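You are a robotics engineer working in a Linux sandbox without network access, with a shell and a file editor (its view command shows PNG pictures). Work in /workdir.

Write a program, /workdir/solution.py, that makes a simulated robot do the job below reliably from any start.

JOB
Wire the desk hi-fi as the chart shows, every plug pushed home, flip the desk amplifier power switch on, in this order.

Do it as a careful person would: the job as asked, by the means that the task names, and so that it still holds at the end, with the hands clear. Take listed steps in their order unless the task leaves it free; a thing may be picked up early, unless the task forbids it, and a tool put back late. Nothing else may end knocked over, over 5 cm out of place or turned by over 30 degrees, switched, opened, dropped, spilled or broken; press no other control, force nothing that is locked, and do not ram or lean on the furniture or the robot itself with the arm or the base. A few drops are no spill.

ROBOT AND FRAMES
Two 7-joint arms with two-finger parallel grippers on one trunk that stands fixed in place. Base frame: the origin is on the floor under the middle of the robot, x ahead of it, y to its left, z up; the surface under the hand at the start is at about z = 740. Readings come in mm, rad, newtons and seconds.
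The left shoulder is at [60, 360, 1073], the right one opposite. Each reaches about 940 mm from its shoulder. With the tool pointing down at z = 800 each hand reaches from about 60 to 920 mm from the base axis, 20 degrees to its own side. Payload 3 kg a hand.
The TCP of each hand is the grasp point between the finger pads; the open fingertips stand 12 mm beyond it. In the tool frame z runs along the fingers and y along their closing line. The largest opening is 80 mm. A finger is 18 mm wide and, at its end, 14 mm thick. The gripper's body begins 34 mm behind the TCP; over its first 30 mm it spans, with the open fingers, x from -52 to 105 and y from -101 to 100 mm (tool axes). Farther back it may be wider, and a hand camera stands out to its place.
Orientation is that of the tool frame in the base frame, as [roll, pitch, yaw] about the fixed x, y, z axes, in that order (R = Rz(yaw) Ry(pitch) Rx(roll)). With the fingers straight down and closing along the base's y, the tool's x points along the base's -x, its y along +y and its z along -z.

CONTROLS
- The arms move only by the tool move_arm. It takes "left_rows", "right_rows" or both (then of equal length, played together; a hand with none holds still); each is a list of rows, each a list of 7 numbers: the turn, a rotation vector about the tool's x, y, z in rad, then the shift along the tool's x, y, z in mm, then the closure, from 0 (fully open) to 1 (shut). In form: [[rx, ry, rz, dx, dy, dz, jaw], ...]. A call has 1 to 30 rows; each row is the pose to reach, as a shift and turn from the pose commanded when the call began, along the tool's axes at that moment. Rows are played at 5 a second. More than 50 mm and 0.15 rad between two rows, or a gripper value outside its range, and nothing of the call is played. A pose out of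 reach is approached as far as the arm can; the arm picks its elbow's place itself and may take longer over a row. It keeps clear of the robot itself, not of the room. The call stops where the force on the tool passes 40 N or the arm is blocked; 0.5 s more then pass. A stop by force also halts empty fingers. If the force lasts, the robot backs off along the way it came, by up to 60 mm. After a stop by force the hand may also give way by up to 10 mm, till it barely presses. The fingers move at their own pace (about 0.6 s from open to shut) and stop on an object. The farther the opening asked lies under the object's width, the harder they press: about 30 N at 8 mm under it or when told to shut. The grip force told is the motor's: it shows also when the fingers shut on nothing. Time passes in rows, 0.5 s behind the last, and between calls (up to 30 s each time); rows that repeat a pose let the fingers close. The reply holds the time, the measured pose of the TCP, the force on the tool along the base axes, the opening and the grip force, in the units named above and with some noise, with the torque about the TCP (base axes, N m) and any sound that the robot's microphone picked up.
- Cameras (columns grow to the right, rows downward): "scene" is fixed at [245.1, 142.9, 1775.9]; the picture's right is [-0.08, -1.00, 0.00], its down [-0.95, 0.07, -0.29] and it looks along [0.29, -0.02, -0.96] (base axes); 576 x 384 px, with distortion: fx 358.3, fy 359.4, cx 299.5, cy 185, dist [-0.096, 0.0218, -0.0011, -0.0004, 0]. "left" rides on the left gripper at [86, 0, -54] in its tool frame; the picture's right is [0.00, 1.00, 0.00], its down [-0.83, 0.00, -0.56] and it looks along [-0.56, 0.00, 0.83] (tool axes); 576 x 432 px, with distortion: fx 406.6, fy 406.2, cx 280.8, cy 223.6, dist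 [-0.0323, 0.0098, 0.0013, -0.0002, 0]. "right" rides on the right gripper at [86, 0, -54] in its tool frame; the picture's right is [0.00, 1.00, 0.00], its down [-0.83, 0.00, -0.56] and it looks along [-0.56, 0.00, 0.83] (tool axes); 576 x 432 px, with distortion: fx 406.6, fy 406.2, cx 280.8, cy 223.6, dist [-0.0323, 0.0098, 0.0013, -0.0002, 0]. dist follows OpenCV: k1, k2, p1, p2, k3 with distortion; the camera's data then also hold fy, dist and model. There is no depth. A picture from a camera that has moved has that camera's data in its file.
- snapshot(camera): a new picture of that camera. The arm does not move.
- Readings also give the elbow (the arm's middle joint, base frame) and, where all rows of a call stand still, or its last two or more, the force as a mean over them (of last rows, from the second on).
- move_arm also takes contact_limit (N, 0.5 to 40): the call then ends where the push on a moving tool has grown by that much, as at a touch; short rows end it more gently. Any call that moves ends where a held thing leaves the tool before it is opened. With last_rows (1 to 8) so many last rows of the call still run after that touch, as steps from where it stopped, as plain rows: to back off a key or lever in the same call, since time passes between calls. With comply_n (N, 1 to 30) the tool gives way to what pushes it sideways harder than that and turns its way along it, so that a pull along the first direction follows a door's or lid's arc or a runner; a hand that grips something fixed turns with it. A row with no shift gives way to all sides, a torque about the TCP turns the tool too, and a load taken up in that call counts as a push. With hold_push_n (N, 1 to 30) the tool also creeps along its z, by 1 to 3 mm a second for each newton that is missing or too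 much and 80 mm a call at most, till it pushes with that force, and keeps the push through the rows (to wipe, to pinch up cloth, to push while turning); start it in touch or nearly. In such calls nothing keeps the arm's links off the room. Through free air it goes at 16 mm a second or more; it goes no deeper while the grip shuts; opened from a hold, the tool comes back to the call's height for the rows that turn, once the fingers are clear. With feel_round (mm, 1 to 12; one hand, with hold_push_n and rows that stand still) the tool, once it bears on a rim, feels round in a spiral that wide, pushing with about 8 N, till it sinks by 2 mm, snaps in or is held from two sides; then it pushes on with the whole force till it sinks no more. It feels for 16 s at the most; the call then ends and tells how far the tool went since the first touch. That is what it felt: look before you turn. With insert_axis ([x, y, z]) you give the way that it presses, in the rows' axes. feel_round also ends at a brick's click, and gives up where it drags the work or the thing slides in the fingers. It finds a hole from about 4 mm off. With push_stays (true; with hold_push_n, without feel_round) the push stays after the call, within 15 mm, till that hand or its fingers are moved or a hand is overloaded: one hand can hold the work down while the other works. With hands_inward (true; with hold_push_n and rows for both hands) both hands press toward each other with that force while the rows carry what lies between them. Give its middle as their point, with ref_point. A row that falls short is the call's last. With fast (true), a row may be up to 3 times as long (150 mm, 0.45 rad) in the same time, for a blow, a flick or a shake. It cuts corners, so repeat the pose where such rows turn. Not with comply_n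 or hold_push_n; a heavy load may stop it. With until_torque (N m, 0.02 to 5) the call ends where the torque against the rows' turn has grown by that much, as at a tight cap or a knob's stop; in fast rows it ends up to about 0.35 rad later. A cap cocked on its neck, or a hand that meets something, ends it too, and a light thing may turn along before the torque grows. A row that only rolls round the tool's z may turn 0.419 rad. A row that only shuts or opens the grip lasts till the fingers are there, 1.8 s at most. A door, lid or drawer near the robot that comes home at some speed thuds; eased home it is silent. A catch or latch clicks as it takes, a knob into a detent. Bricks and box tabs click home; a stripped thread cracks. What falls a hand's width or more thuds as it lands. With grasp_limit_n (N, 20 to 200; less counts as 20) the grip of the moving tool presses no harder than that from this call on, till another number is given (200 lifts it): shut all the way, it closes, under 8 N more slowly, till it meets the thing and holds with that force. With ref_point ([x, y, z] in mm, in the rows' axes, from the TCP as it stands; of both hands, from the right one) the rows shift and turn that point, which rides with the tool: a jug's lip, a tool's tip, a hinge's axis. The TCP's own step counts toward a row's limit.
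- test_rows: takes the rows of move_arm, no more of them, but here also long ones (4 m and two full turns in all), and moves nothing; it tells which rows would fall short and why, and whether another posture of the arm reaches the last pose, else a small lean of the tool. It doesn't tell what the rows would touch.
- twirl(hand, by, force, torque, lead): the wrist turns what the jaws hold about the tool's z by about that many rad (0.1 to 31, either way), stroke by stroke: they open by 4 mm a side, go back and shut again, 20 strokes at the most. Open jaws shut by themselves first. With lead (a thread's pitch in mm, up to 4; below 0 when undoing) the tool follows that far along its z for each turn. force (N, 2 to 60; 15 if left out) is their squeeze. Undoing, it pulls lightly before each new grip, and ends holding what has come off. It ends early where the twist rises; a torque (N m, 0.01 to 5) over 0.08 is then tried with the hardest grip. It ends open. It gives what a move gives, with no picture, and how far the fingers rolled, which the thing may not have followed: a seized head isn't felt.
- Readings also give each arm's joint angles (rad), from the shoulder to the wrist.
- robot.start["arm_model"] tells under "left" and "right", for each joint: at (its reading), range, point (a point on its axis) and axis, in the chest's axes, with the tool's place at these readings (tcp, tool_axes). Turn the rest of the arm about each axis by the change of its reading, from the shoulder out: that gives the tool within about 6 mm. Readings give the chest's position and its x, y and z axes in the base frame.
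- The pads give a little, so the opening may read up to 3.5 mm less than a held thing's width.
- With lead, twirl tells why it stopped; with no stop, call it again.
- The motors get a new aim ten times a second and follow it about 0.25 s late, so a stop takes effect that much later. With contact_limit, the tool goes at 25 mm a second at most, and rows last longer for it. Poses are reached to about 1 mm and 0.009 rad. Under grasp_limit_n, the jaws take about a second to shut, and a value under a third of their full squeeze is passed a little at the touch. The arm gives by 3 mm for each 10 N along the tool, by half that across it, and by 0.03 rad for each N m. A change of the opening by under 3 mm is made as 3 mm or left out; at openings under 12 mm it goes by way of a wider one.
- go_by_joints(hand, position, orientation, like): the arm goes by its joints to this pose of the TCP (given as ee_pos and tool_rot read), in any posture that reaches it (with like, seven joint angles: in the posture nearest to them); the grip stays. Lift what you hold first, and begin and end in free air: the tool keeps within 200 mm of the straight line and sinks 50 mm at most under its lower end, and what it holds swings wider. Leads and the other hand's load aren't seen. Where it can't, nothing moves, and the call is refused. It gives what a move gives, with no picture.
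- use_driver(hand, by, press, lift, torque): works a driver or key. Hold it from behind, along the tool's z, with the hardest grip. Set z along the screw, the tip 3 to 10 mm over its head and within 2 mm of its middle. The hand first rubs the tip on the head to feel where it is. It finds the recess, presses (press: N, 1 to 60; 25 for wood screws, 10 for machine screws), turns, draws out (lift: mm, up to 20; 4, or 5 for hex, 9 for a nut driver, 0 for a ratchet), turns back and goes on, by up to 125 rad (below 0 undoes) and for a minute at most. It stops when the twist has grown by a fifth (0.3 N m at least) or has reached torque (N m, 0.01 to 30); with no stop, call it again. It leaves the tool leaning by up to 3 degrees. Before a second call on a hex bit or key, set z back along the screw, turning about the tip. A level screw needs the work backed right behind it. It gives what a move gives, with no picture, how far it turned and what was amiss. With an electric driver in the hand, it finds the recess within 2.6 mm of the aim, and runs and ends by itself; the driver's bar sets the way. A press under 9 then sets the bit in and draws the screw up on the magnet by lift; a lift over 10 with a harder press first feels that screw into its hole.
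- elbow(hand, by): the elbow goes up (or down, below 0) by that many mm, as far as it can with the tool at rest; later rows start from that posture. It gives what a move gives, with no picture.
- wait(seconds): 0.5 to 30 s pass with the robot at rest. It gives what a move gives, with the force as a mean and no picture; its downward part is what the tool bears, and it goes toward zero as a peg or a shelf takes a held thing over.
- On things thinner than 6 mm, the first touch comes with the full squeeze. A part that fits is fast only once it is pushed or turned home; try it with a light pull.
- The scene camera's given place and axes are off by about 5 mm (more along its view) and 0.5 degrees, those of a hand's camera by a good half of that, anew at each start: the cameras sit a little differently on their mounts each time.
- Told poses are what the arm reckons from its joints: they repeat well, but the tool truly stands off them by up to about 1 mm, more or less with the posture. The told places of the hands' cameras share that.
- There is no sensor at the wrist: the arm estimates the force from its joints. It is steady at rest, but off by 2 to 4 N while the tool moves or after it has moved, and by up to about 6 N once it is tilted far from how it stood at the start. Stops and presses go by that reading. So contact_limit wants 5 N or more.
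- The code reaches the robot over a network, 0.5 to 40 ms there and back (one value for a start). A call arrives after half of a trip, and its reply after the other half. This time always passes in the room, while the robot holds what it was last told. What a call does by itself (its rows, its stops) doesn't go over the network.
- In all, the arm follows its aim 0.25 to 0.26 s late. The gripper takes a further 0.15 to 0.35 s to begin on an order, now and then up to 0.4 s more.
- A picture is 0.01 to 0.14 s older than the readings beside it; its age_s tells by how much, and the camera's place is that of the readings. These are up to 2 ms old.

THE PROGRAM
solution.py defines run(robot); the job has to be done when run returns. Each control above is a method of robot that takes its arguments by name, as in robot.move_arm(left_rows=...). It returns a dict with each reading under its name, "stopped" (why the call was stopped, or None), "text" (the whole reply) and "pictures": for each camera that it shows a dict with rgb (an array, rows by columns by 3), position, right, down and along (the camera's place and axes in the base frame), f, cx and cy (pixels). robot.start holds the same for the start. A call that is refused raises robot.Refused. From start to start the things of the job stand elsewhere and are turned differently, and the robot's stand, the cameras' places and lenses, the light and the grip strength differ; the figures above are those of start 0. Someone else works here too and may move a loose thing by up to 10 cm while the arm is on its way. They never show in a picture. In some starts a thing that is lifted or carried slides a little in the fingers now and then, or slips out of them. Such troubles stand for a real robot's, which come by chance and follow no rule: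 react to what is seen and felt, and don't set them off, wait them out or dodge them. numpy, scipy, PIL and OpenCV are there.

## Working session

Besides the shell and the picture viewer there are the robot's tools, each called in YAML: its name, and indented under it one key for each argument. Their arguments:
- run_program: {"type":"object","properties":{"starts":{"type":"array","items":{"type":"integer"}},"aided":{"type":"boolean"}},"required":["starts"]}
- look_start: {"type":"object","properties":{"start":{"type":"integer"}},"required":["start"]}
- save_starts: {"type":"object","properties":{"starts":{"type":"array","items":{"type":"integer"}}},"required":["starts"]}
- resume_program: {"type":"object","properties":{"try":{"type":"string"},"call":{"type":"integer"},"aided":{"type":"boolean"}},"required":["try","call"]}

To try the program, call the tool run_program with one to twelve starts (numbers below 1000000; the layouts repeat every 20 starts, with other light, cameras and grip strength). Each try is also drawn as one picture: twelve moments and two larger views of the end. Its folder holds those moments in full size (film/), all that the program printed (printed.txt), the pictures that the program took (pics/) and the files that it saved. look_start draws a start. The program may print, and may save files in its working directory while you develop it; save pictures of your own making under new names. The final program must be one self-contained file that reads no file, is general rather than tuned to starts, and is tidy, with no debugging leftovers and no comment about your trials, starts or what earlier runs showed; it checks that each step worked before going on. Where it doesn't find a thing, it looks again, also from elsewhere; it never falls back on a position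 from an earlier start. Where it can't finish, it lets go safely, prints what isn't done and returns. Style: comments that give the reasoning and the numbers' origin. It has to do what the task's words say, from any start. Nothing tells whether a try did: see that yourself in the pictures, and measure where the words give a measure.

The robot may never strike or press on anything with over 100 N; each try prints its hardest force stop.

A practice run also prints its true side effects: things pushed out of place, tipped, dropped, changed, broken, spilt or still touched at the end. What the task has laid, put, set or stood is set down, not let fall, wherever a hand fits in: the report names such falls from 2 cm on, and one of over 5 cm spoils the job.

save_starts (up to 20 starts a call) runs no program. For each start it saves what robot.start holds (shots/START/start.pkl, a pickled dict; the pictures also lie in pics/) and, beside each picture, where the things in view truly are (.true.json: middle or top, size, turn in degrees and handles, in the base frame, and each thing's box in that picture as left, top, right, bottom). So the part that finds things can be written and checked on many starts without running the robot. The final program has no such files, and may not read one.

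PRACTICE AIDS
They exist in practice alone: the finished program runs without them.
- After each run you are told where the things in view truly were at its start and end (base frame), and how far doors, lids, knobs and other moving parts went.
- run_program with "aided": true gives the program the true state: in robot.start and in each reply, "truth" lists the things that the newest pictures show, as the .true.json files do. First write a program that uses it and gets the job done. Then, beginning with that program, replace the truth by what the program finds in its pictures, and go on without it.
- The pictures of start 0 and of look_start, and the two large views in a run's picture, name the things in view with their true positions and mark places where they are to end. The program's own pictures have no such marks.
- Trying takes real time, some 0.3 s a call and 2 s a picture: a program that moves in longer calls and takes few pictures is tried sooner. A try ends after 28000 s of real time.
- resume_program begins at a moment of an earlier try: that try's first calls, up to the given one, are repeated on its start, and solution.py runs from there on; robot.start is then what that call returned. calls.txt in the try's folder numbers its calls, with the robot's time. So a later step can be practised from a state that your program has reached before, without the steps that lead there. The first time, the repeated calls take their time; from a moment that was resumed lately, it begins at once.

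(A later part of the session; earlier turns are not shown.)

```bash
cd /workdir; cat src/c_plugs.py src/d_plan.py
```

```text
def plug_parts(kind):
    """A plug's convex parts as corner points: strain relief, body, then the brass."""
    def turned(*profile, y=0.0):
        return np.vstack([np.insert(circle(radius, 16) + [y, 0], 0, x, 1) for x, radius in profile])

    relief = turned((-kind.reach, 2.9), (kind.rear, kind.relief))
    if kind is PHONO:
        body = turned((kind.rear, 5.5), (kind.rear + 2, 6.9), (kind.front - 1, 6.9), (kind.front, 6.2))
        return [relief, body, turned((kind.front, 5.5), (kind.seat, 5.5)), turned((kind.seat, 1.6), (kind.reach, 1.6))]
    corners = grid((kind.rear + 1.5, kind.front - 1.5), (-14.5, 14.5), (-5.5, 5.5))      # rounded by 1.5
    body = (corners[:, None] + 1.5 * np.vstack([np.eye(3), -np.eye(3)])).reshape(-1, 3)
    return [relief, body, *[turned((kind.front, 2), (kind.reach, 2), y=y) for y in kind.pins]]


def plug_outline(view, kind, pose):
    """The outlines of a plug's parts that show in the view: points in its frame, normals, groups."""
    parts = plug_parts(kind)
    eye = pose.inverse()(view.camera.origin)
    points, normals, groups, nearer = [], [], [], []
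    for index in sorted(range(len(parts)), key=lambda i: np.linalg.norm(parts[i].mean(0) - eye)):
        pixels = view.project(pose(parts[index])).astype(np.float32)
        hull = cv2.convexHull(pixels, returnPoints=False)[:, 0]
        for a, b in zip(hull, np.roll(hull, -1)):
            du, dv = pixels[b] - pixels[a]
            length = np.hypot(du, dv)
            count = int(np.ceil(length / 3))
            for share in (np.arange(count) + 0.5) / max(count, 1):
                pixel = (pixels[a] + share * (pixels[b] - pixels[a])).tolist()
                if all(cv2.pointPolygonTest(other, pixel, True) < -1 for other in nearer):
                    points.append(parts[index][a] + share * (parts[index][b] - parts[index][a]))
                    normals.append((dv / length, -du / length))
                    groups.append(8 * index + round(np.arctan2(dv, du) * 4 / np.pi) % 8)
        nearer.append(pixels[hull])
    return np.array(points), np.array(normals), np.array(groups)


def fit_plug(view, colour, pose, spans, steps, doubts=np.inf):
    """The plug's pose near the given one, by its outlines; None if no such plug shows there.

    spans and steps are for x, y, z, heading and pitch in the plug's frame. A change by one
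    of its doubts must pay for itself with 1 % more score.
    """
    kind = KINDS[colour]
    free = np.flatnonzero(spans)

    def changes(trials):
        full = np.zeros((len(trials), 5))
        full[:, free] = trials
        return full

    def score(trials):
        change = changes(trials)
        turns = Rotation.from_euler('ZY', change[:, 3:], degrees=True).as_matrix()
        placed = pose(points @ turns.transpose(0, 2, 1) + change[:, None, :3])
        return view.edge_score(placed, normals, groups) / (1 + 0.01 * ((change / doubts) ** 2).sum(1))

    points, normals, groups = plug_outline(view, kind, pose)
    change = changes(search(score, np.array(spans)[free], np.array(steps)[free])[0][None])[0]
    pose = pose @ Pose(change[:3], turn(*change[3:]))
    return pose if plug_shows(view, colour, pose) else None


def has_colours(colour, body, relief):
    """Whether the first tones have the lead's colour and the second are a black strain relief's."""
    if np.isnan(body[:, 0]).mean() > 0.5 or np.isnan(relief[:, 0]).mean() > 0.5:
        return False
    body, relief = np.nanmedian(body, 0), np.nanmedian(relief, 0)
    if colour == 'white':       # in the hand's shade it is no brighter than the desk, only still neutral
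        return bool(np.hypot(body[0], body[1] - 0.05) < 0.2 and body[2] - relief[2] > 0.7)
    return bool(likeness(body, colour) > 0.4 and likeness(relief, 'black') > 0.4)


def plug_shows(view, colour, pose):
    kind = KINDS[colour]
    across = np.linspace(-1, 1, 5) * (kind.width / 2 - 3.5)
    body = view.tone_at(pose(grid(np.linspace(kind.rear + 3, kind.front - 3, 5), across, [5.5])))
    relief = view.tone_at(pose(grid((kind.rear - 5, kind.rear - 3), (-1.5, 0, 1.5), [3.0])))
    return has_colours(colour, body, relief)


def fit_held_plug(view, colour, pose):
    """A held plug's pose, given the one it has if it lay flat and has not slid; else None.

    The pads fix its side and heading, and from behind a slide along its axis hardly shows.
    That leaves its height and pitch, which the upper halves of four rims tell.
    """
    kind = KINDS[colour]
    arc = circle(1, 36)[3:16]
    rises = np.arange(-14, 14.01, 0.1)

    def rim(x, section, brighter=0):
        """For each rise: how sharp a step (of that sign, going outwards) lies there, and its row."""
        points = pose(np.insert(section, 0, x, 1))
        normals = image_normals(view.project, points, np.insert(np.gradient(section, axis=0), 0, 0, 1) @ pose.axes.T)
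        normals *= np.sign(normals[len(arc) // 2, 1])       # the picture is upside down
        pixels = view.project(points + rises[:, None, None] * pose.axes[:, 2])
        steps = np.nan_to_num(sample(view.rgb, pixels + 1.2 * normals) - sample(view.rgb, pixels - 1.2 * normals))
        size = np.sqrt(1 + np.linalg.norm(np.clip(brighter * steps.mean(1), 0, None) if brighter else steps.mean(1), axis=1))
        # The glossy top mirrors the room in soft streaks, which must not count.
        sharpness = size - (np.roll(size, 9) + np.roll(size, -9)) / 2
        at = middles + slopes * x
        return np.interp(at, rises, sharpness), np.interp(at, rises, pixels[:, len(arc) // 2, 1])

    middles, slopes = grid(np.arange(-7, 7.01, 0.1), np.arange(-0.35, 0.351, 0.005)).T
    top = arc * 6.9 if kind is PHONO else np.c_[arc[:, 0] * 13, np.full(len(arc), 6.9)]
    cord, _ = rim(-kind.reach, arc * 2.5, -1)
    relief, _ = rim(kind.rear, arc * kind.relief, 1)
    rear, rear_row = rim(kind.rear + 1.3, top)
    front, front_row = rim(kind.front - 1, top)
    front[front_row < rear_row + 4] = 0.5        # hidden behind the rear rim, if the plug points down
    best = (cord + relief + rear + front - 0.05 * middles ** 2 - 10 * slopes ** 2).argmax()
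    middle, slope = middles[best], slopes[best]
    seen = pose @ Pose([0, 0, middle], turn(0, -np.degrees(np.arctan(slope))))
    face = view.tone_at(seen(np.insert(arc[2:-2] * 5.6, 0, kind.rear, 1)))
    black = view.tone_at(seen(np.insert(arc[2:-2] * 3.5, 0, kind.rear - 3, 1)))
    if not has_colours(colour, face, black):
        return None
    # Its lower end lay on the desk, which is known better than camera and arm measure (to 1.5).
    return seen.shifted(-np.clip(middle + min(slope * kind.rear, slope * kind.front), -1.5, 1.0) * pose.axes[:, 2])


class DeskMap:
    """What a view from above shows in front of the boxes, on a 1 mm grid."""

    SHAPE = (360, 520)      # a little more than the camera sees from the look-down pose

    def __init__(self, view, boxes, aim):
        self.view, self.boxes, self.aim = view, boxes, aim
        self.corner = np.round(view.camera.origin[:2] - (170, 260))
        self.cells = grid(*map(np.arange, self.SHAPE)).reshape(*self.SHAPE, 2) + self.corner
        points = np.insert(self.cells, 2, LYING, axis=2)
        tone = view.tone_at(points)
        for box in boxes.values():
            inside = box.pose.inverse()(points)
            tone[(inside[..., 0] > -1) & (abs(inside[..., 1]) < box.type.width / 2 + 30)] = np.nan
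        self.unseen = np.isnan(tone[..., 0])
        tone = np.nan_to_num(tone)
        strange = (np.hypot(tone[..., 0], tone[..., 1]) > 0.3) | (tone[..., 2] < -0.8)
        self.unseen |= cv2.medianBlur(strange.astype(np.uint8), 81) > 0         # beyond the desk's edge
        # Brightness counts against the desk near by, since the arms throw wide soft shadows.
        light = np.clip(tone[..., 2] * 64 + 160, 0, 255).astype(np.uint8)
        tone[..., 2] -= np.where(self.unseen, 0, (cv2.medianBlur(light, 61) - 160.0) / 64)
        self.looks = {name: likeness(tone, name) for name in (*KINDS, 'brass', 'black')}
        self.leads = {}
        for colour in KINDS:
            _, labels, stats, _ = cv2.connectedComponentsWithStats((self.looks[colour] > 0.5).astype(np.uint8))
            self.leads[colour] = (labels > 0) & (stats[labels, cv2.CC_STAT_AREA] >= 20)    # less is grain

    def read(self, layer, points):
        index = np.clip(np.round(points[..., :2] - self.corner).astype(int), 0, np.subtract(self.SHAPE, 1))
        return layer[index[..., 0], index[..., 1]]

    def centres(self, plug):
        """Off the picture's middle, heights show as shifts and the plug's surroundings are cut off."""
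        x, y, _ = plug.origin - self.aim
        return -85 < x < 120 and abs(y) < 80 and self.shows(plug)

    def shows(self, plug):
        return not self.read(self.unseen, plug(grid((-24, -12, 0, 12), (-6, 6), [0]))).any()

    def plugs(self, colour):
        """Poses of the loose plugs of one colour, the surest first."""
        kind, own = KINDS[colour], self.looks[colour]
        half, along = kind.width / 2, np.linspace(kind.rear + 2.5, kind.front - 2.5, 6)
        template = [(own, grid(along, np.linspace(2 - half, half - 2, 5))),                     # body
                    (own, grid(along, (-half - 3.5, half + 3.5))),                              # beside it
                    (self.looks['black'], grid(np.linspace(2 - kind.reach, kind.rear - 2.5, 4), (-1.5, 0, 1.5))),
                    (self.looks['brass'], grid(np.linspace(kind.front + 3, kind.reach - 3, 5), kind.pins)),
                    (own, grid(-kind.reach - np.arange(3, 9, 2), [0]))]                         # cord
        # A cord, 4.5 thick, fills 0.4 of a square of 11.
        places = self.cells[::2, ::2][cv2.blur(own, (11, 11))[::2, ::2] > 0.42][:8000]
        headings = np.arange(-180, 180, 5)
        body, beside, relief, brass, cord = np.array(
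            [[self.read(layer, places[:, None] + points @ turn(heading)[:2, :2].T).mean(1) for heading in headings]
             for layer, points in template])
        scores = (0.4 * (body - beside) + 0.3 * relief + 0.15 * (brass + cord)) * (body > 0.5)
        # Plugs in sockets stand 29 higher, and so seem further off. They are wiped out with those found.
        known = [Pose(self.view.cast(box.filled[colour].origin, LYING), box.filled[colour].axes)
                 for box in self.boxes.values() if colour in box.filled]
        found = []
        while scores.size and len(known) + len(found) < 2:
            for plug in known + found:
                x, y, _ = plug.inverse()(np.insert(places, 2, LYING, 1)).T
                scores[:, (abs(x + 15) < 40) & (abs(y) < half + 3)] = 0
            i, j = np.unravel_index(scores.argmax(), scores.shape)
            if scores[i, j] < 0.5:      # a plug in full sight scores about 0.9, one with a cord across it 0.7
                break
            rough = Pose([*places[j], LYING], turn(headings[i]))
            found.append(fit_plug(self.view, colour, rough, (3, 2, 0, 8, 0), (0.7, 0.7, 1, 2, 1)) or rough)
        return [plug for plug in found if self.shows(plug)]

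    def cord(self, colour, plug, length):
        """Poses along a plug's cord, 5 apart and pointing towards the plug.

        The best hundred courses are followed at once, which carries over where leads cross it.
        """
        own = cv2.GaussianBlur(self.looks[colour], (0, 0), 1.5)
        courses, scores = np.array([[[*plug([-KINDS[colour].reach, 0, 0])[:2], plug.heading]]]), np.zeros(1)
        for _ in range(length // 5):
            index, bend = grid(range(len(courses)), (-16, -8, 0, 8, 16)).T
            courses = courses[index.astype(int)]
            heading = np.radians(courses[:, -1, 2] + bend)
            points = courses[:, -1, :2] - 5 * np.c_[np.cos(heading), np.sin(heading)]
            scores = scores[index.astype(int)] + self.read(own, points) - (bend / 40) ** 2
            best = np.argsort(-scores)[:100]
            courses, scores = np.hstack([courses, np.c_[points, np.degrees(heading)][:, None]])[best], scores[best]
        return [Pose([x, y, LYING], turn(heading)) for x, y, heading in courses[0]]


# ---------------------------------------------------------------------------------------
# Planning
# ---------------------------------------------------------------------------------------

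HOVER = DESK + 68.0         # TCP height at which fingers and a held plug pass over all cords
LOW_TIPS = 0.8              # fingertips this far over the desk hold a plug well below its axis
HIGH_TIPS = 5.3             # ... and this far over it they pass over a lying cord (4.5 to 5 thick)
PINCH_OPENING = 17.0        # round a cord

# The hand without its fingers, in the tool frame.
HAND_HULL = np.vstack([
    *[grid((-x, x), np.linspace(-100, 100, 21), [z]) for x, z in ((16.4, -34), (23, -60), (31, -90))],  # body
    grid([-52], (-16, 0, 16), (-45.5, -65, -85)),                                   # case on its front
    *[grid([x], (-22, 0, 22), [z]) for x, z in ((78, -63), (98, -49), (112, -69))],     # camera
    *[np.insert(circle(50, 16), 2, z, 1) for z in (-107, -140, -180)]])             # wrist

# firm: the plug will sit straight and deep enough in the fingers to be pushed home.
# covered: its nose lies under another cord, which it would take along if lifted there.
Grasp = namedtuple('Grasp', 'cost tool opening firm covered')


def hand_points(opening, load=()):
    return np.vstack([HAND_HULL, finger_points(opening, 1), finger_points(opening, -1), *load])


def clearance(boxes, points):
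    """Least distance of points (... x n x 3) from the boxes and the plugs in them."""
    least = np.full(points.shape[:-2], np.inf)
    for box in boxes.values():
        x, y, _ = np.moveaxis(box.pose.inverse()(points), -1, 0)
        for x0, x1, y0, y1, height in box.blocks():
            outside = np.maximum.reduce([x0 - x, x - x1, y0 - y, y - y1, points[..., 2] - DESK - height])
            least = np.minimum(least, outside.min(-1))
    return least


def between(a, b, shares):
    """Poses along the straight way from a to b."""
    turning = Rotation.from_matrix(a.axes.T @ b.axes).as_rotvec()
    return [Pose(a.origin + share * (b.origin - a.origin), a.axes @ Rotation.from_rotvec(share * turning).as_matrix())
            for share in shares]


def distances(a, b):
    """Shift in mm and turn in rad between two poses."""
    return np.linalg.norm(b.origin - a.origin), Rotation.from_matrix(a.axes.T @ b.axes).magnitude()


def route(boxes, start, goal, points):
    """Poses that take the points (tool frame) to the goal: straight, else round by the front."""
    def room(poses):
        return clearance(boxes, np.array([pose(points) for pose in poses])).min()

    def detour(back_first, back_last, rise):
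        height = max(start.origin[2], goal.origin[2]) + rise
        first, last = start.shifted([-back_first, 0, 0]), goal.shifted([-back_last, 0, 0])
        return [first, first.shifted(UP * (height - first.origin[2])),
                last.shifted(UP * (height - last.origin[2])), last, goal]

    def ways():
        yield [goal]
        backs = (0, 25, 60, 120)
        for choice in sorted(itertools.product(backs, backs, (0, 40, 150)), key=sum):
            yield detour(*choice)

    wanted = min(10.0, room([start]), room([goal])) - 0.5       # 10 covers the arm's lag in bends
    best, best_room = None, -np.inf
    for way in ways():
        legs = [(a, b, distances(a, b)) for a, b in zip([start] + way, way)]
        way_room = min(room(between(a, b, np.linspace(0, 1, 2 + int(shift / 8 + turning / 0.08))))
                       for a, b, (shift, turning) in legs)
        if way_room > best_room:
            best, best_room = [b for _, b, (shift, turning) in legs if shift > 0.01 or turning > 1e-4], way_room
        if best_room >= wanted:
            break
    return best


def gripping_pose(plug, along, tilt, skew=0.0, tips=LOW_TIPS):
    """The tool about a lying plug, its lowest fingertip corner `tips` over the desk."""
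    x, y, _ = plug([along, 0, 0])
    drop = 12.3 * np.cos(np.radians(tilt)) + 8.75 * abs(np.sin(np.radians(tilt)))
    return tool_pose([x, y, DESK + tips + drop], plug.heading + skew, tilt)


def plug_footprint(kind):
    """Points 1 apart that fill a plug as seen from above."""
    points = grid(np.arange(-kind.reach, kind.reach + 0.1), np.arange(-kind.width / 2, kind.width / 2 + 0.1), [0])
    x, y, _ = points.T
    on_pin = np.any([abs(y - pin) <= 2 for pin in kind.pins], 0)
    return points[np.where(x < kind.rear, abs(y) <= 4, (x <= kind.seat) | on_pin)]


class Clutter:
    """How much room the other things on the desk leave round one plug."""

    def __init__(self, desk, colour, plug):
        self.desk = desk
        own = np.zeros(desk.SHAPE, np.uint8)
        index = np.clip(np.round(plug(plug_footprint(KINDS[colour]))[:, :2] - desk.corner).astype(int),
                        0, np.subtract(desk.SHAPE, 1))
        own[index[:, 0], index[:, 1]] = 1
        wide = cv2.dilate(own, np.ones((9, 9))) > 0     # a plug 14 high, seen aslant, looks larger
        brass = cv2.morphologyEx((desk.looks['brass'] > 0.6).astype(np.uint8), cv2.MORPH_OPEN, np.ones((2, 2))) > 0
        others = np.any([lead for name, lead in desk.leads.items() if name != colour], 0)
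        # Blurred edges of a plug take on other colours, but only in slivers.
        others &= ~wide | (cv2.morphologyEx(others.astype(np.uint8), cv2.MORPH_OPEN, np.ones((3, 3))) > 0)
        things = others | ((desk.leads[colour] | brass) & ~wide)
        bodies = cv2.morphologyEx(things.astype(np.uint8), cv2.MORPH_OPEN, np.ones((9, 9))) > 0
        crossing = others & (cv2.erode(own, np.ones((3, 3))) > 0)
        self.to_things = self.distance(things)
        self.to_tall_things = self.distance(bodies | (brass & ~wide) | crossing)
        self.to_other_leads = self.distance(others | desk.unseen)

    @staticmethod
    def distance(mask):
        return cv2.distanceTransform((~mask).astype(np.uint8), cv2.DIST_L2, 5)

    def room(self, layer, tool, opening):
        """Free distance round the fingertips and the strip that they sweep in closing."""
        half = opening / 2 + 14.5
        tips = grid(np.linspace(-8.75, 8.75, 7), np.linspace(-half, half, int(half / 1.5)), [12.2])
        return float(self.desk.read(layer, tool(tips)).min())


def plan_grasps(desk, colour, plug, seat):
    """Ways to take a lying plug, best first."""
    kind, clutter = KINDS[colour], Clutter(desk, colour, plug)
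    footprint = plug(plug_footprint(kind))
    nose = plug(grid(np.arange(kind.front, kind.reach + 5, 2), kind.pins, [0]))
    covered = desk.read(clutter.to_other_leads, nose).min() < 6
    # Tilted fingers touch some 4 ahead of the TCP, so -8 centres them on a plug's body.
    alongs = (-5.5, -2.5, -9.0, -12.0) if kind is PHONO else (-9.0, -12.0, -15.0, -18.0, -20.0)
    grasps = []
    # Near the shoulder the wrist allows less tilt; upright, the fingertips can stand over a cord.
    stances = [(kind.tilt - less, LOW_TIPS) for less in (0, 3, 6, 9)] + [(5.0, HIGH_TIPS), (kind.tilt, HIGH_TIPS)]
    for along, skew, (tilt, tips) in itertools.product(alongs, (0, -10, 10, -20, 20, -32, 32, -45, 45), stances):
        tool = gripping_pose(plug, along, tilt, skew, tips)
        # Centre the jaws on the part of the plug that lies between the pads.
        local = Pose(tool([0, 0, 8]), turn(tool.heading)).inverse()(footprint)
        across = local[abs(local[:, 0]) < 13, 1]
        tool = tool.shifted(tool.axes[:, 1] * (across.max() + across.min()) / 2)
        seated = seat @ Pose(plug.origin, turn(plug.heading)).inverse() @ gripping_pose(plug, along, tilt)
        short = max(0, 2.5 - clearance(desk.boxes, seated(hand_points(kind.width))))
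        firm = tips == LOW_TIPS and abs(skew) <= (20 if kind is PHONO else 10) and short <= kind.spare
        for gap, gap_cost in ((8.0, 0), (5.0, 3), (3.0, 8)):
            opening = np.ptp(across) + 2 * gap
            room = clutter.room(clutter.to_things if tips == LOW_TIPS else clutter.to_tall_things, tool, opening)
            if room < 2:
                continue
            room = min(room, clearance(desk.boxes, tool(hand_points(opening))) - 1)
            if room < 2:
                continue
            cost = (gap_cost + 0.4 * abs(skew) + 0.7 * abs(along - alongs[0]) + 25 * np.exp(-room / 4)
                    + (10 * (short > 0) + 2 * short if firm else 50)
                    + (kind.tilt - tilt if tips == LOW_TIPS else 10 + tilt / 2))
            grasps.append(Grasp(cost, tool, opening, firm, covered))
    return sorted(grasps, key=lambda grasp: grasp.cost)


def hanging_cord(colour, sockets):
    """Outline of a lead's stiff cord where it stands out over the desk from one or two sockets."""
    if len(sockets) == 1:
        return np.float32([sockets[0][:2], sockets[0][:2] - (120, 0)])
    right, left = sorted((socket[:2] for socket in sockets), key=lambda socket: socket[1])
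    radius = (left[1] - right[1]) / 2
    legs = 40 + (CORD_LENGTHS[colour] - np.pi * radius) / 2         # the cord begins 40 from the face
    bow = (left + right) / 2 - (legs, 0) + circle(radius, 24)[6:19]
    return np.float32([left + (99, 0), *bow, right + (99, 0)])


def hanging_cords(boxes, plugged):
    """The outlines for all leads, if these sockets, as (colour, name of box), are filled."""
    ends = {colour: [boxes[name].socket(colour).origin for name in names if (colour, name) in plugged]
            for colour, names in CHART.items()}
    return [hanging_cord(colour, sockets) for colour, sockets in ends.items() if sockets]


def depth_in(outline, point):
    """How far a point lies inside an outline; outside it is negative."""
    return cv2.pointPolygonTest(outline, (float(point[0]), float(point[1])), True)


def is_ringed(cords, point):
    return any(depth_in(cord, point) > 0 for cord in cords)


def is_trapped(cords, point, socket):
    """Within a closed lead, its socket outside: carried there, it would drag that lead and its boxes along."""
    return any(depth_in(cord, point) > 0 > depth_in(cord, socket) for cord in cords)


def hindrance(cords, colour, point, socket):
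    """What hanging cords add to the work of taking a plug, in extra handlings to be expected.

    The open fingers reach some 22 beyond its sides.
    """
    gaps = np.array([max(abs(depth_in(cord, point)) - KINDS[colour].width / 2, 0) for cord in cords])
    return 2 * np.exp(-(gaps / 27) ** 2).sum() + 0.4 * is_ringed(cords, point) + 3 * is_trapped(cords, point, socket)


def filled_sockets(boxes):
    return frozenset((colour, box.name) for box in boxes.values() for colour in box.filled)


def partner_of(socket):
    colour, name = socket
    return colour, next(other for other in CHART[colour] if other != name)


def rank_sockets(boxes, plugs):
    """For each socket with a known plug: the hindrance of the best order that begins with it."""
    sockets = {(colour, name): boxes[name].socket(colour).origin for colour in CHART for name in CHART[colour]}

    def trailed(key):
        """A light plug goes a third of the way to where its cord, 95 wide, would have it beside its partner."""
        plug, first = plugs[key].origin, sockets[partner_of(key)]
        beside = first + [-90, np.copysign(95, sockets[key][1] - first[1]), 0]
        return plug + (beside - plug) * (0.33 if KINDS[key[0]] is PHONO else 0.0)

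    def cost(key, plugged):
        place = trailed(key) if partner_of(key) in plugs and partner_of(key) in plugged else plugs[key].origin
        return hindrance(cords_of(plugged), key[0], place, sockets[key]) + least(plugged | {key})

    @lru_cache(None)
    def cords_of(plugged):
        return hanging_cords(boxes, plugged)

    @lru_cache(None)
    def least(plugged):
        return min((cost(key, plugged) for key in plugs if key not in plugged), default=0.0)

    return {key: cost(key, filled_sockets(boxes)) for key in plugs}


def free_spots(desk, colour, plug, seat):
    """Where to lay a plug so that it can be taken firmly, best first: before its socket, clear of other leads."""
    kind, clutter = KINDS[colour], Clutter(desk, colour, plug)
    cords = hanging_cords(desk.boxes, filled_sockets(desk.boxes))
    # Within 130 of the face even the shortest cord is slack with its other end plugged in.
    spots = [Pose([*seat([-x, y, 0])[:2], LYING], seat.axes)
             for x, y in grid(np.arange(55, 120, 8), np.arange(-96, 97, 8))]

    def cost(spot):
        room = min(clutter.room(clutter.to_other_leads, gripping_pose(spot, kind.grip, kind.tilt), kind.width + 10),
                   desk.read(clutter.to_other_leads, spot(plug_footprint(kind))).min())
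        return (200 * np.exp(-room / 8) + 100 * hindrance(cords, colour, spot.origin, seat.origin)
                + 0.6 * abs(seat.inverse()(spot.origin)[1]) + 0.3 * abs(distances(spot, plug)[0] - 50))

    return sorted(spots, key=cost)


def plan_drags(desk, colour, plug, seat):
    """Ways to draw a plug to a free spot by its cord, best first, as the tool's poses to go through."""
    clutter, cords = Clutter(desk, colour, plug), hanging_cords(desk.boxes, filled_sockets(desk.boxes))
    anchors = [box.filled[colour]([-KINDS[colour].reach, 0, 0]) for box in desk.boxes.values() if colour in box.filled]
    spots, drags = free_spots(desk, colour, plug, seat)[:60], []
    for length, piece in list(zip(itertools.count(0, 5), desk.cord(colour, plug, 130)))[3::2]:
        # A pinch is the same either way round; the camera is kept on the robot's side.
        pinch = gripping_pose(piece @ Pose([0, 0, 0], turn(180 * (abs(piece.heading) > 90))), 0, 5)
        room = min(clutter.room(clutter.to_other_leads, pinch, PINCH_OPENING),
                   clearance(desk.boxes, pinch(hand_points(PINCH_OPENING))))
        if room < 2 or desk.read(desk.looks[colour], piece.origin) < 0.4:
            continue
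        # First out backwards from under what lies on it, then to the spot; a fifth of the cord stays slack.
        for (rank, spot), back in itertools.product(enumerate(spots), (40, 0)):
            way = [pinch.shifted(-back * ahead(plug.heading) + 5 * UP), (spot @ plug.inverse() @ pinch).shifted(5 * UP)]
            path = np.linspace(way[0].origin, way[1].origin, 8)
            slack = all(np.linalg.norm(path - anchor, axis=1).max() < 0.8 * (CORD_LENGTHS[colour] - length)
                        for anchor in anchors)
            crosses = len({tuple(depth_in(cord, point) > -15 for cord in cords if len(cord) > 2)
                           for point in (pinch.origin, *path)}) > 1
            if (slack and not crosses and abs(way[1].heading) < 110
                    and min(clearance(desk.boxes, pose(hand_points(PINCH_OPENING))) for pose in way) > 3):
                drags.append((25 * np.exp(-room / 4) + 0.15 * length + 0.3 * rank + 5 * (back == 0), [pinch, *way]))
                break
    return [poses for _, poses in sorted(drags, key=lambda drag: drag[0])]
```

```bash
cd /workdir; cat src/e_arm.py; sed -n 1,260p src/f_job.py
```

```text
# ---------------------------------------------------------------------------------------
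# Moving
# ---------------------------------------------------------------------------------------

GIVE = 0.4      # mm that the arm yields to each N of a level push


class Setback(Exception):
    """A step did not work; the hand is got clear, and the job goes on with a new look."""


class Snag(Setback):
    """A carried lead pulls on something."""


class Arm:
    """One arm with its gripper and camera."""

    def __init__(self, robot, side):
        self.robot, self.side, self.reading = robot, side, robot.start
        self.sign = 1 if side == 'left' else -1
        self.asked = self.opening
        told = robot.start['pictures'][side]
        axes = np.array([told['right'], told['down'], told['along']], float).T
        self.mount = self.told_mount = self.pose.inverse() @ Pose(told['position'], axes)
        self.load = ()          # points of the held plug in the tool frame

    @property
    def pose(self):
        return Pose(self.reading[self.side + '_ee_pos'],
                    Rotation.from_euler('xyz', self.reading[self.side + '_tool_rot']).as_matrix())

    @property
    def opening(self):
        return float(self.reading[self.side + '_opening'])

    @property
    def force(self):
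        return np.array(self.reading[self.side + '_ft_force'], float)

    @property
    def joints(self):
        return np.array(self.reading[self.side + '_joint angles'], float)

    @property
    def heard_snap(self):
        return bool(re.search(r'heard:.*(snap|click)', self.reading['text']))

    def rows(self, start, poses):
        steps = [start.inverse() @ pose for pose in poses]
        closure = float(np.clip(1 - self.asked / 80, 0, 1))
        return [[*Rotation.from_matrix(step.axes).as_rotvec().tolist(), *step.origin.tolist(), closure]
                for step in steps]

    def play(self, rows, **options):
        self.reading = self.robot.move_arm(**{self.side + '_rows': rows}, **options)
        if 'left the tool' in (self.reading['stopped'] or ''):
            self.load = ()
        return self.reading['stopped']

    def move(self, *poses, step=45.0, touch=None):
        """Go through the poses, easing into each, at `step` mm a row at most.

        With touch (N) the move ends at a contact and tells so; other stops are setbacks.
        """
        start = last = self.pose
        path = []
        for pose in poses:
            shift, turning = distances(last, pose)
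            shares = np.linspace(0, 1, 2 + int(1.5 * max(shift / step, turning / 0.14)))[1:]
            path += between(last, pose, shares if touch else shares * shares * (3 - 2 * shares))
            last = pose
        path += [last] * (not touch)       # a picture may be 0.14 s old, so end at rest
        while path:
            part, path = path[:30], path[30:]
            stopped = self.play(self.rows(start, part), **({'contact_limit': touch} if touch else {}))
            if stopped and touch and 'force' in stopped:
                return True
            if stopped:
                raise Setback(stopped)
            start = part[-1]
        shift, turning = distances(self.pose, last)
        if shift > 12 or turning > 0.1:
            raise Setback(f'the {self.side} hand fell short of its aim')
        return False

    def travel(self, boxes, goal, opening=None):
        """Go to a pose by a way that keeps the hand and its load off the boxes."""
        self.asked = self.asked if opening is None else opening
        points = np.vstack([hand_points(self.opening, self.load), hand_points(max(self.asked, self.opening))])
        way = route(boxes, self.pose, goal, points)
        if len(self.load):
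            self.carry(*way)
        else:       # slowly among the boxes, in case one is not where it was seen
            self.move(*way, step=45.0 if min(self.pose.origin[2], goal.origin[2]) > DESK + 220 else 25.0)

    def carry(self, *poses):
        """Move a lead. The lightest box slides from some 15 N on, so a pull of 9 ends it."""
        if self.move(*poses, step=20.0, touch=9.0):
            raise Snag('the lead has caught on something')

    def unwind(self, goal):
        """Go by joints to a pose high up, in the posture of the start: over many moves the joints wind up."""
        like = np.array(self.robot.start[self.side + '_joint angles'])
        if abs(self.joints - like)[[0, 2, 4]].max() > 0.9 and self.pose.origin[2] > DESK + 260:
            self.reading = self.robot.go_by_joints(
                hand=self.side, position=goal.origin.tolist(), like=like.tolist(),
                orientation=Rotation.from_matrix(goal.axes).as_euler('xyz').tolist())

    def reaches(self, *poses):
        """test_rows also counts on a wrist turned over, which the arm does not find on its way.

        Without that, the arm model lets the fingers lean outwards by 27 on the desk at 460
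        from the shoulder, and by 0.08 less for each mm nearer, 0.09 more for each mm higher.
        """
        for pose in poses:
            outwards = pose.origin[:2] - (60, 360 * self.sign)
            reach = np.linalg.norm(outwards)
            lean = np.degrees(np.arcsin(pose.axes[:2, 2] @ outwards / reach))
            if lean > 27 + 0.08 * (reach - 460) + 0.09 * (pose.origin[2] - DESK - 15):
                return False
        text = self.robot.test_rows(**{self.side + '_rows': self.rows(self.pose, poses)})['text']
        return text.startswith('every row is in reach')

    def grip(self, opening):
        """Work the jaws alone; the rows outlast their delay (0.75 s) and their travel."""
        self.asked = opening
        if self.play(self.rows(self.pose, [self.pose] * 4)):
            raise Setback(self.reading['stopped'])

    def release(self):
        self.load = ()
        self.grip(max(self.opening + 13, PINCH_OPENING))

    def lower(self, goal):
        """Go down to a pose, the last 18 mm by feel; tells how far above it the hand ended.

        Jaws that move while they bear on a cord wedge it under a fingertip, so after any
        touch the hand rises till it bears on nothing.
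        """
        if self.pose.origin[2] > goal.origin[2] + 19:
            self.move(goal.shifted(18 * UP), step=20.0)
        free = self.force[2]
        touched = self.move(goal, step=5.0, touch=6.0)
        for _ in range(5):
            push = self.force[2] - free
            if not touched and push < 3.5:
                break
            self.move(self.pose.shifted(UP * (0.8 + 0.3 * max(push, 0))))      # the arm gives 0.3 mm per N
            touched = False
        return self.pose.origin[2] - goal.origin[2]

    def push(self, inward, way, free):
        """Push in short steps till something snaps or clicks; tells whether it did.

        The light boxes slide at little more than a plug takes, so the hand goes no further
        than `way`, and pushes no harder than 28 over `free`: plugs and switches take 25 at most.
        """
        start = self.pose.origin
        for _ in range(25):
            push, left = (free - self.force) @ inward, way - (self.pose.origin - start) @ inward
            if self.heard_snap or push > 28 or left < 0.5:
                break
            self.move(self.pose.shifted(min(2.0, left + 0.5, GIVE * (31 - push)) * inward))
        snapped = self.heard_snap
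        self.move(self.pose.shifted(-0.8 * GIVE * ((free - self.force) @ inward) * inward))
        return snapped

    def picture(self):
        return self.robot.snapshot(camera=self.side)['pictures'][self.side]

    def view(self):
        return View(self.picture(), self.pose, self.mount, self.opening)


# ---------------------------------------------------------------------------------------
# The job
# ---------------------------------------------------------------------------------------

class Job:
    """A socket is named by (colour, name of its box)."""

    def __init__(self, robot):
        self.robot = robot
        self.arms = {side: Arm(robot, side) for side in ('left', 'right')}
        self.arm = self.arms['right']
        self.boxes = {}
        self.loose = {colour: [] for colour in CHART}       # where plugs were last seen lying
        self.troubles = Counter()       # setbacks so far, by socket
        self.entangled = set()          # sockets whose plug is to be drawn free by its cord first
        self.failed_grasps = []
        self.missed_plug = Pose([0, 0, 0])
        self.picked_at = None
        self.switched_on = False

    # -- hands ---------------------------------------------------------------------------

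    def park(self, arm):
        """High up before its own shoulder, out of the other hand's way."""
        rest = tool_pose([400, 390 * arm.sign, 1080], 0, 0)
        if distances(arm.pose, rest)[0] > 20:
            self.attempt(arm.travel, self.boxes, rest, 80)
            self.attempt(arm.unwind, rest)

    def use(self, arm):
        self.arm = arm
        self.park(self.other_arm)
        return arm

    @property
    def other_arm(self):
        return self.arms['left' if self.arm.side == 'right' else 'right']

    def arm_for(self, place):
        """Both hands reach to 50 past the middle; more of the sockets lie on the left."""
        return self.arms['left' if place[1] > 20 else 'right']

    def get_clear(self):
        """After a setback: lay what is held back where it was, and rise off the desk by feel."""
        arm = self.arm
        if len(arm.load):
            self.attempt(self.set_down, self.picked_at)
        if arm.asked == 0 and arm.opening > 0.4:
            arm.release()
        for back in (15, 50, 0):
            rise = HOVER + 20 - arm.pose.origin[2]
            if rise < 5 or not arm.move(arm.pose.shifted([-back, 0, rise]), step=10.0, touch=9.0):
                return self.park(arm)

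    # -- looking -------------------------------------------------------------------------

    def face_x(self, place):
        """x of the foremost box face within the hand's half width of a place."""
        gaps = {box: abs(box.pose.origin[1] - place[1]) - box.type.width / 2 for box in self.boxes.values()}
        return min(box.pose.origin[0] for box, gap in gaps.items() if gap <= max(100, min(gaps.values())))

    def survey(self, names):
        """Find boxes from high up, where each camera sees 700 mm of the row; else from other places."""
        missing = list(names)
        for x, left_y, right_y in ((410, 300, -200), (470, 450, -330), (350, 200, -90)):
            views = []
            for side, y in (('right', right_y), ('left', left_y)):
                self.arms[side].travel(self.boxes, tool_pose([x, y, 1080], 0, 5), 80)
                views.append(self.arms[side].view())
            for name in list(missing):
                box = self.boxes.get(name) or Box(name, None)
                empty = [colour for colour in box.type.sockets if colour not in box.filled]
                pose = find_box(views, name, empty, [other for other in self.boxes.values() if other is not box])
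                if pose:
                    box.pose, self.boxes[name] = pose, box
                    missing.remove(name)
            if not missing:
                return
        raise Setback('not found: ' + ', '.join(missing))

    def calibrate(self, arm):
        """Look at the pads against the desk; elsewhere if leads behind them spoil their outline."""
        for y in (300, 360, 420, 240):
            y *= arm.sign
            arm.travel(self.boxes, tool_pose([self.face_x([0, y]) - 150, y, 900], 0, -30), 80)
            mount = calibrate_mount(arm.picture(), arm.told_mount, arm.opening)
            if mount:
                arm.mount = mount
                return
        print(f'The {arm.side} camera is used as told: its pads did not show clearly.')

    def look_down(self, place):
        """Map the desk from 320 above a place, and note the plugs. The hand stays 40 over the speakers."""
        arm = self.arm if place[1] * self.arm.sign > -70 else self.use(self.other_arm)
        poses = [tool_pose([x, place[1], DESK + 230], 0, -28)
                 for x in np.clip(place[0] + 35, 380, self.face_x(place) - 60) - np.arange(0, 200, 30)]
        pose = next(filter(arm.reaches, poses), None)
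        if not pose:
            return None
        arm.travel(self.boxes, pose, 80)
        desk = DeskMap(arm.view(), self.boxes, place)
        for colour in CHART:
            seen = desk.plugs(colour) if self.open_sockets(colour) else []
            places = [place, *(plug.origin for plug in seen)]
            kept = [plug for plug in self.loose[colour]
                    if not desk.shows(plug) and np.linalg.norm((places - plug.origin)[:, :2], axis=1).min() > 30]
            self.loose[colour] = seen + kept
        return desk

    def look_for_plugs(self, offsets):
        """Look before the sockets, from left to right, for as long as a plug of their colour is missing."""
        places = []
        for offset, (colour, name) in itertools.product(offsets, self.open_sockets()):
            place = self.boxes[name].socket(colour).origin + [*offset, 0]
            if (len(self.loose[colour]) < len(self.open_sockets(colour))
                    and all(np.linalg.norm(place - other) > 100 for other in places)):
                places.append(place)
                self.look_down(place)

    def known_plugs(self):
        """The lying plug for each open socket, shared out so that no cord will cross itself."""
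        known = {}
        for colour in CHART:
            sockets = self.open_sockets(colour)
            plugs = self.loose[colour][:len(sockets)]
            if len(plugs) == 2:
                left = plugs[0].axes[:, 1] + plugs[1].axes[:, 1] + [0, 0.5, 0]
                plugs.sort(key=lambda plug: -plug.origin @ left)
            elif plugs:
                sockets.sort(key=lambda socket: distances(self.boxes[socket[1]].socket(colour), plugs[0])[0])
            known.update(zip(sockets, plugs))
        return known

    def look_at_socket(self, socket, aside=0.0):
        """From so near that what is left of the camera's error counts for little."""
        self.arm.travel(self.boxes, tool_pose(socket([-62, aside, 60]), socket.heading, 8),
                        None if len(self.arm.load) else 80)
        return self.arm.view()

    def locate_socket(self, colour, box, from_afar=True):
        """Measure the socket anew, with the hand that will fill it; tells whether it showed."""
        for aside in (0, 25, -25):
            socket = measure_socket(self.look_at_socket(box.socket(colour), aside), box, colour)
            if socket:
                box.pose = socket @ Pose([0, -box.type.sockets[colour], 0])
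                return True
        if from_afar:
            arm = self.arm
            self.survey([box.name])
            self.use(arm)
        return from_afar and self.locate_socket(colour, box, False)

    def sticks_out(self, colour, box):
        """How far a plug stands out from its seat; None if the socket is empty, NaN if neither shows."""
        seat, out = box.filled[colour], np.nan
        expected = seat @ Pose([KINDS[colour].seat, 0, 0])
        for aside in (0, 25, -25):
            view = self.look_at_socket(expected, aside)
            socket = measure_socket(view, box, colour)
            if socket and distances(socket, expected)[0] < 4:
                return None
            plug = fit_plug(view, colour, seat @ Pose([-3, 0, -0.7]), (9, 5, 0, 3, 0), (0.5, 0.5, 1, 3, 1))
            if plug:
                return -seat.inverse()(plug.origin)[0]
            out = None if socket else out
        return out

    # -- moving plugs --------------------------------------------------------------------

    def choose_grasp(self, desk, colour, plug, box):
        """The best grasp that a hand reaches and that has not failed before; else None."""
        def cost(grasp):
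            return grasp.cost + sum(15 for tool in self.failed_grasps
                                    if distances(tool, grasp.tool)[0] < 5 and distances(tool, grasp.tool)[1] < 0.1)

        # Reach depends on the hand's turn, so only the best grasp of each is asked about.
        grasps = sorted(plan_grasps(desk, colour, plug, box.seat(colour)), key=cost, reverse=True)
        grasps = sorted({(*grasp.tool.axes[:, 2].round(3), grasp.firm): grasp for grasp in grasps}.values(), key=cost)
        at_socket = tool_pose(box.socket(colour)([-20, 0, 8]), box.pose.heading, KINDS[colour].tilt)
        for firm, arm, grasp in itertools.product((True, False), (self.arm, self.other_arm), grasps):
            poses = [grasp.tool.shifted(45 * UP), grasp.tool] + [at_socket] * firm
            if (grasp.firm or not firm) and self.use(arm).reaches(*poses):
                return grasp._replace(firm=firm)
        return None

    def take(self, colour, plug, grasp):
        """Grasp a lying plug; gives its pose in the tool frame, and whether the fingers got right down."""
        arm, kind, tool = self.arm, KINDS[colour], grasp.tool
        arm.travel(self.boxes, tool.shifted(UP * (HOVER - tool.origin[2])), max(grasp.opening, 40))
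        # The plug may have been moved meanwhile. From here its side shows better than from
        # above, but a raised plug looks further ahead than it is.
        seen = fit_plug(arm.view(), colour, plug, (8, 4, 0, 6, 0), (1, 0.7, 1, 3, 1), doubts=(2, 3, 1, 5, 1))
        # If it is missed twice in one place, it has stayed there and only a cord hides it.
        if not seen and distances(plug, self.missed_plug)[0] > 4:
            self.missed_plug = plug
            raise Setback(f'the {colour} plug does not show where it was')
        x, y, _ = plug.inverse()((seen or plug).origin)
        shift = plug.axes @ [np.clip(x, -2, 1), y, 0]
        placed, tool = plug.shifted(shift), tool.shifted(shift)
        arm.grip(grasp.opening)
        self.failed_grasps.append(tool)
        short = arm.lower(tool)
        if tool([0, 0, 12.2])[2] + short > DESK + 12:
            raise Setback(f'the fingers met something above the {colour} plug')
        arm.grip(0)
        # The pads give, so a plug reads up to 3.5 under its width.
        if not kind.width - 4 < arm.opening < kind.width + 1:
            arm.grip(grasp.opening)
            raise Setback(f'the fingers did not close squarely on the {colour} plug')
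        self.failed_grasps.pop()
        self.loose[colour].remove(plug)
        along = (placed.origin - arm.pose.origin) @ ahead(arm.pose.heading)
        x, y, _ = arm.pose.origin + along * ahead(arm.pose.heading)
        held = arm.pose.inverse() @ Pose([x, y, LYING], turn(arm.pose.heading))
        arm.load, self.picked_at = [held(part) for part in plug_parts(kind)], arm.pose
        return held, short < 2

    def lift(self, height, covered):
        """Up to a height, first backing out from under a cord, a box's edge or a plug in it."""
        arm = self.arm
        points = hand_points(arm.opening, arm.load)
        for back in (30, 50) if covered else (0, 15, 30, 50):
            out = arm.pose.shifted(-back * ahead(arm.pose.heading) + UP * min(back, 5))
            rise = between(out, out.shifted(UP * (height - out.origin[2])), np.linspace(0, 1, 8))
            if clearance(self.boxes, np.array([pose(points) for pose in rise])).min() > 4:
                break
        arm.carry(*[out] * (back > 0), rise[-1])

    def set_down(self, tool):
        """Lay the held plug on the desk and let go of it."""
        arm = self.arm
        if arm.pose.origin[2] > tool.origin[2] + 15:
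            arm.travel(self.boxes, tool.shifted(30 * UP))
        arm.lower(tool.shifted(UP))
        arm.release()
        arm.move(arm.pose.shifted(UP * (HOVER - arm.pose.origin[2])), step=15.0)

    def drag(self, desk, colour, plug, box):
        """Draw a plug to a free spot by its cord, under any that lie over it; False if there is no way."""
        drags = plan_drags(desk, colour, plug, box.seat(colour))
        for arm, (pinch, *way) in itertools.product((self.arm, self.other_arm), drags):
            if self.use(arm).reaches(pinch.shifted(45 * UP), pinch, *way):
                break
        else:
            return False
        arm.travel(self.boxes, pinch.shifted(UP * (HOVER - pinch.origin[2])), PINCH_OPENING)
        if arm.lower(pinch) > 3:
            raise Setback(f'the fingers met something above the {colour} cord')
        arm.grip(0)
        if arm.opening < 0.4:
            raise Setback(f'the fingers missed the {colour} cord')
        self.loose[colour].clear()
        arm.carry(*way)
        self.set_down(way[-1].shifted(-4 * UP))
        return True

    # -- plugging in ---------------------------------------------------------------------

    def measure_hold(self, colour, box, held, aside):
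        """The plug's pose in the fingers, seen before its socket against the desk; None if hidden.
```

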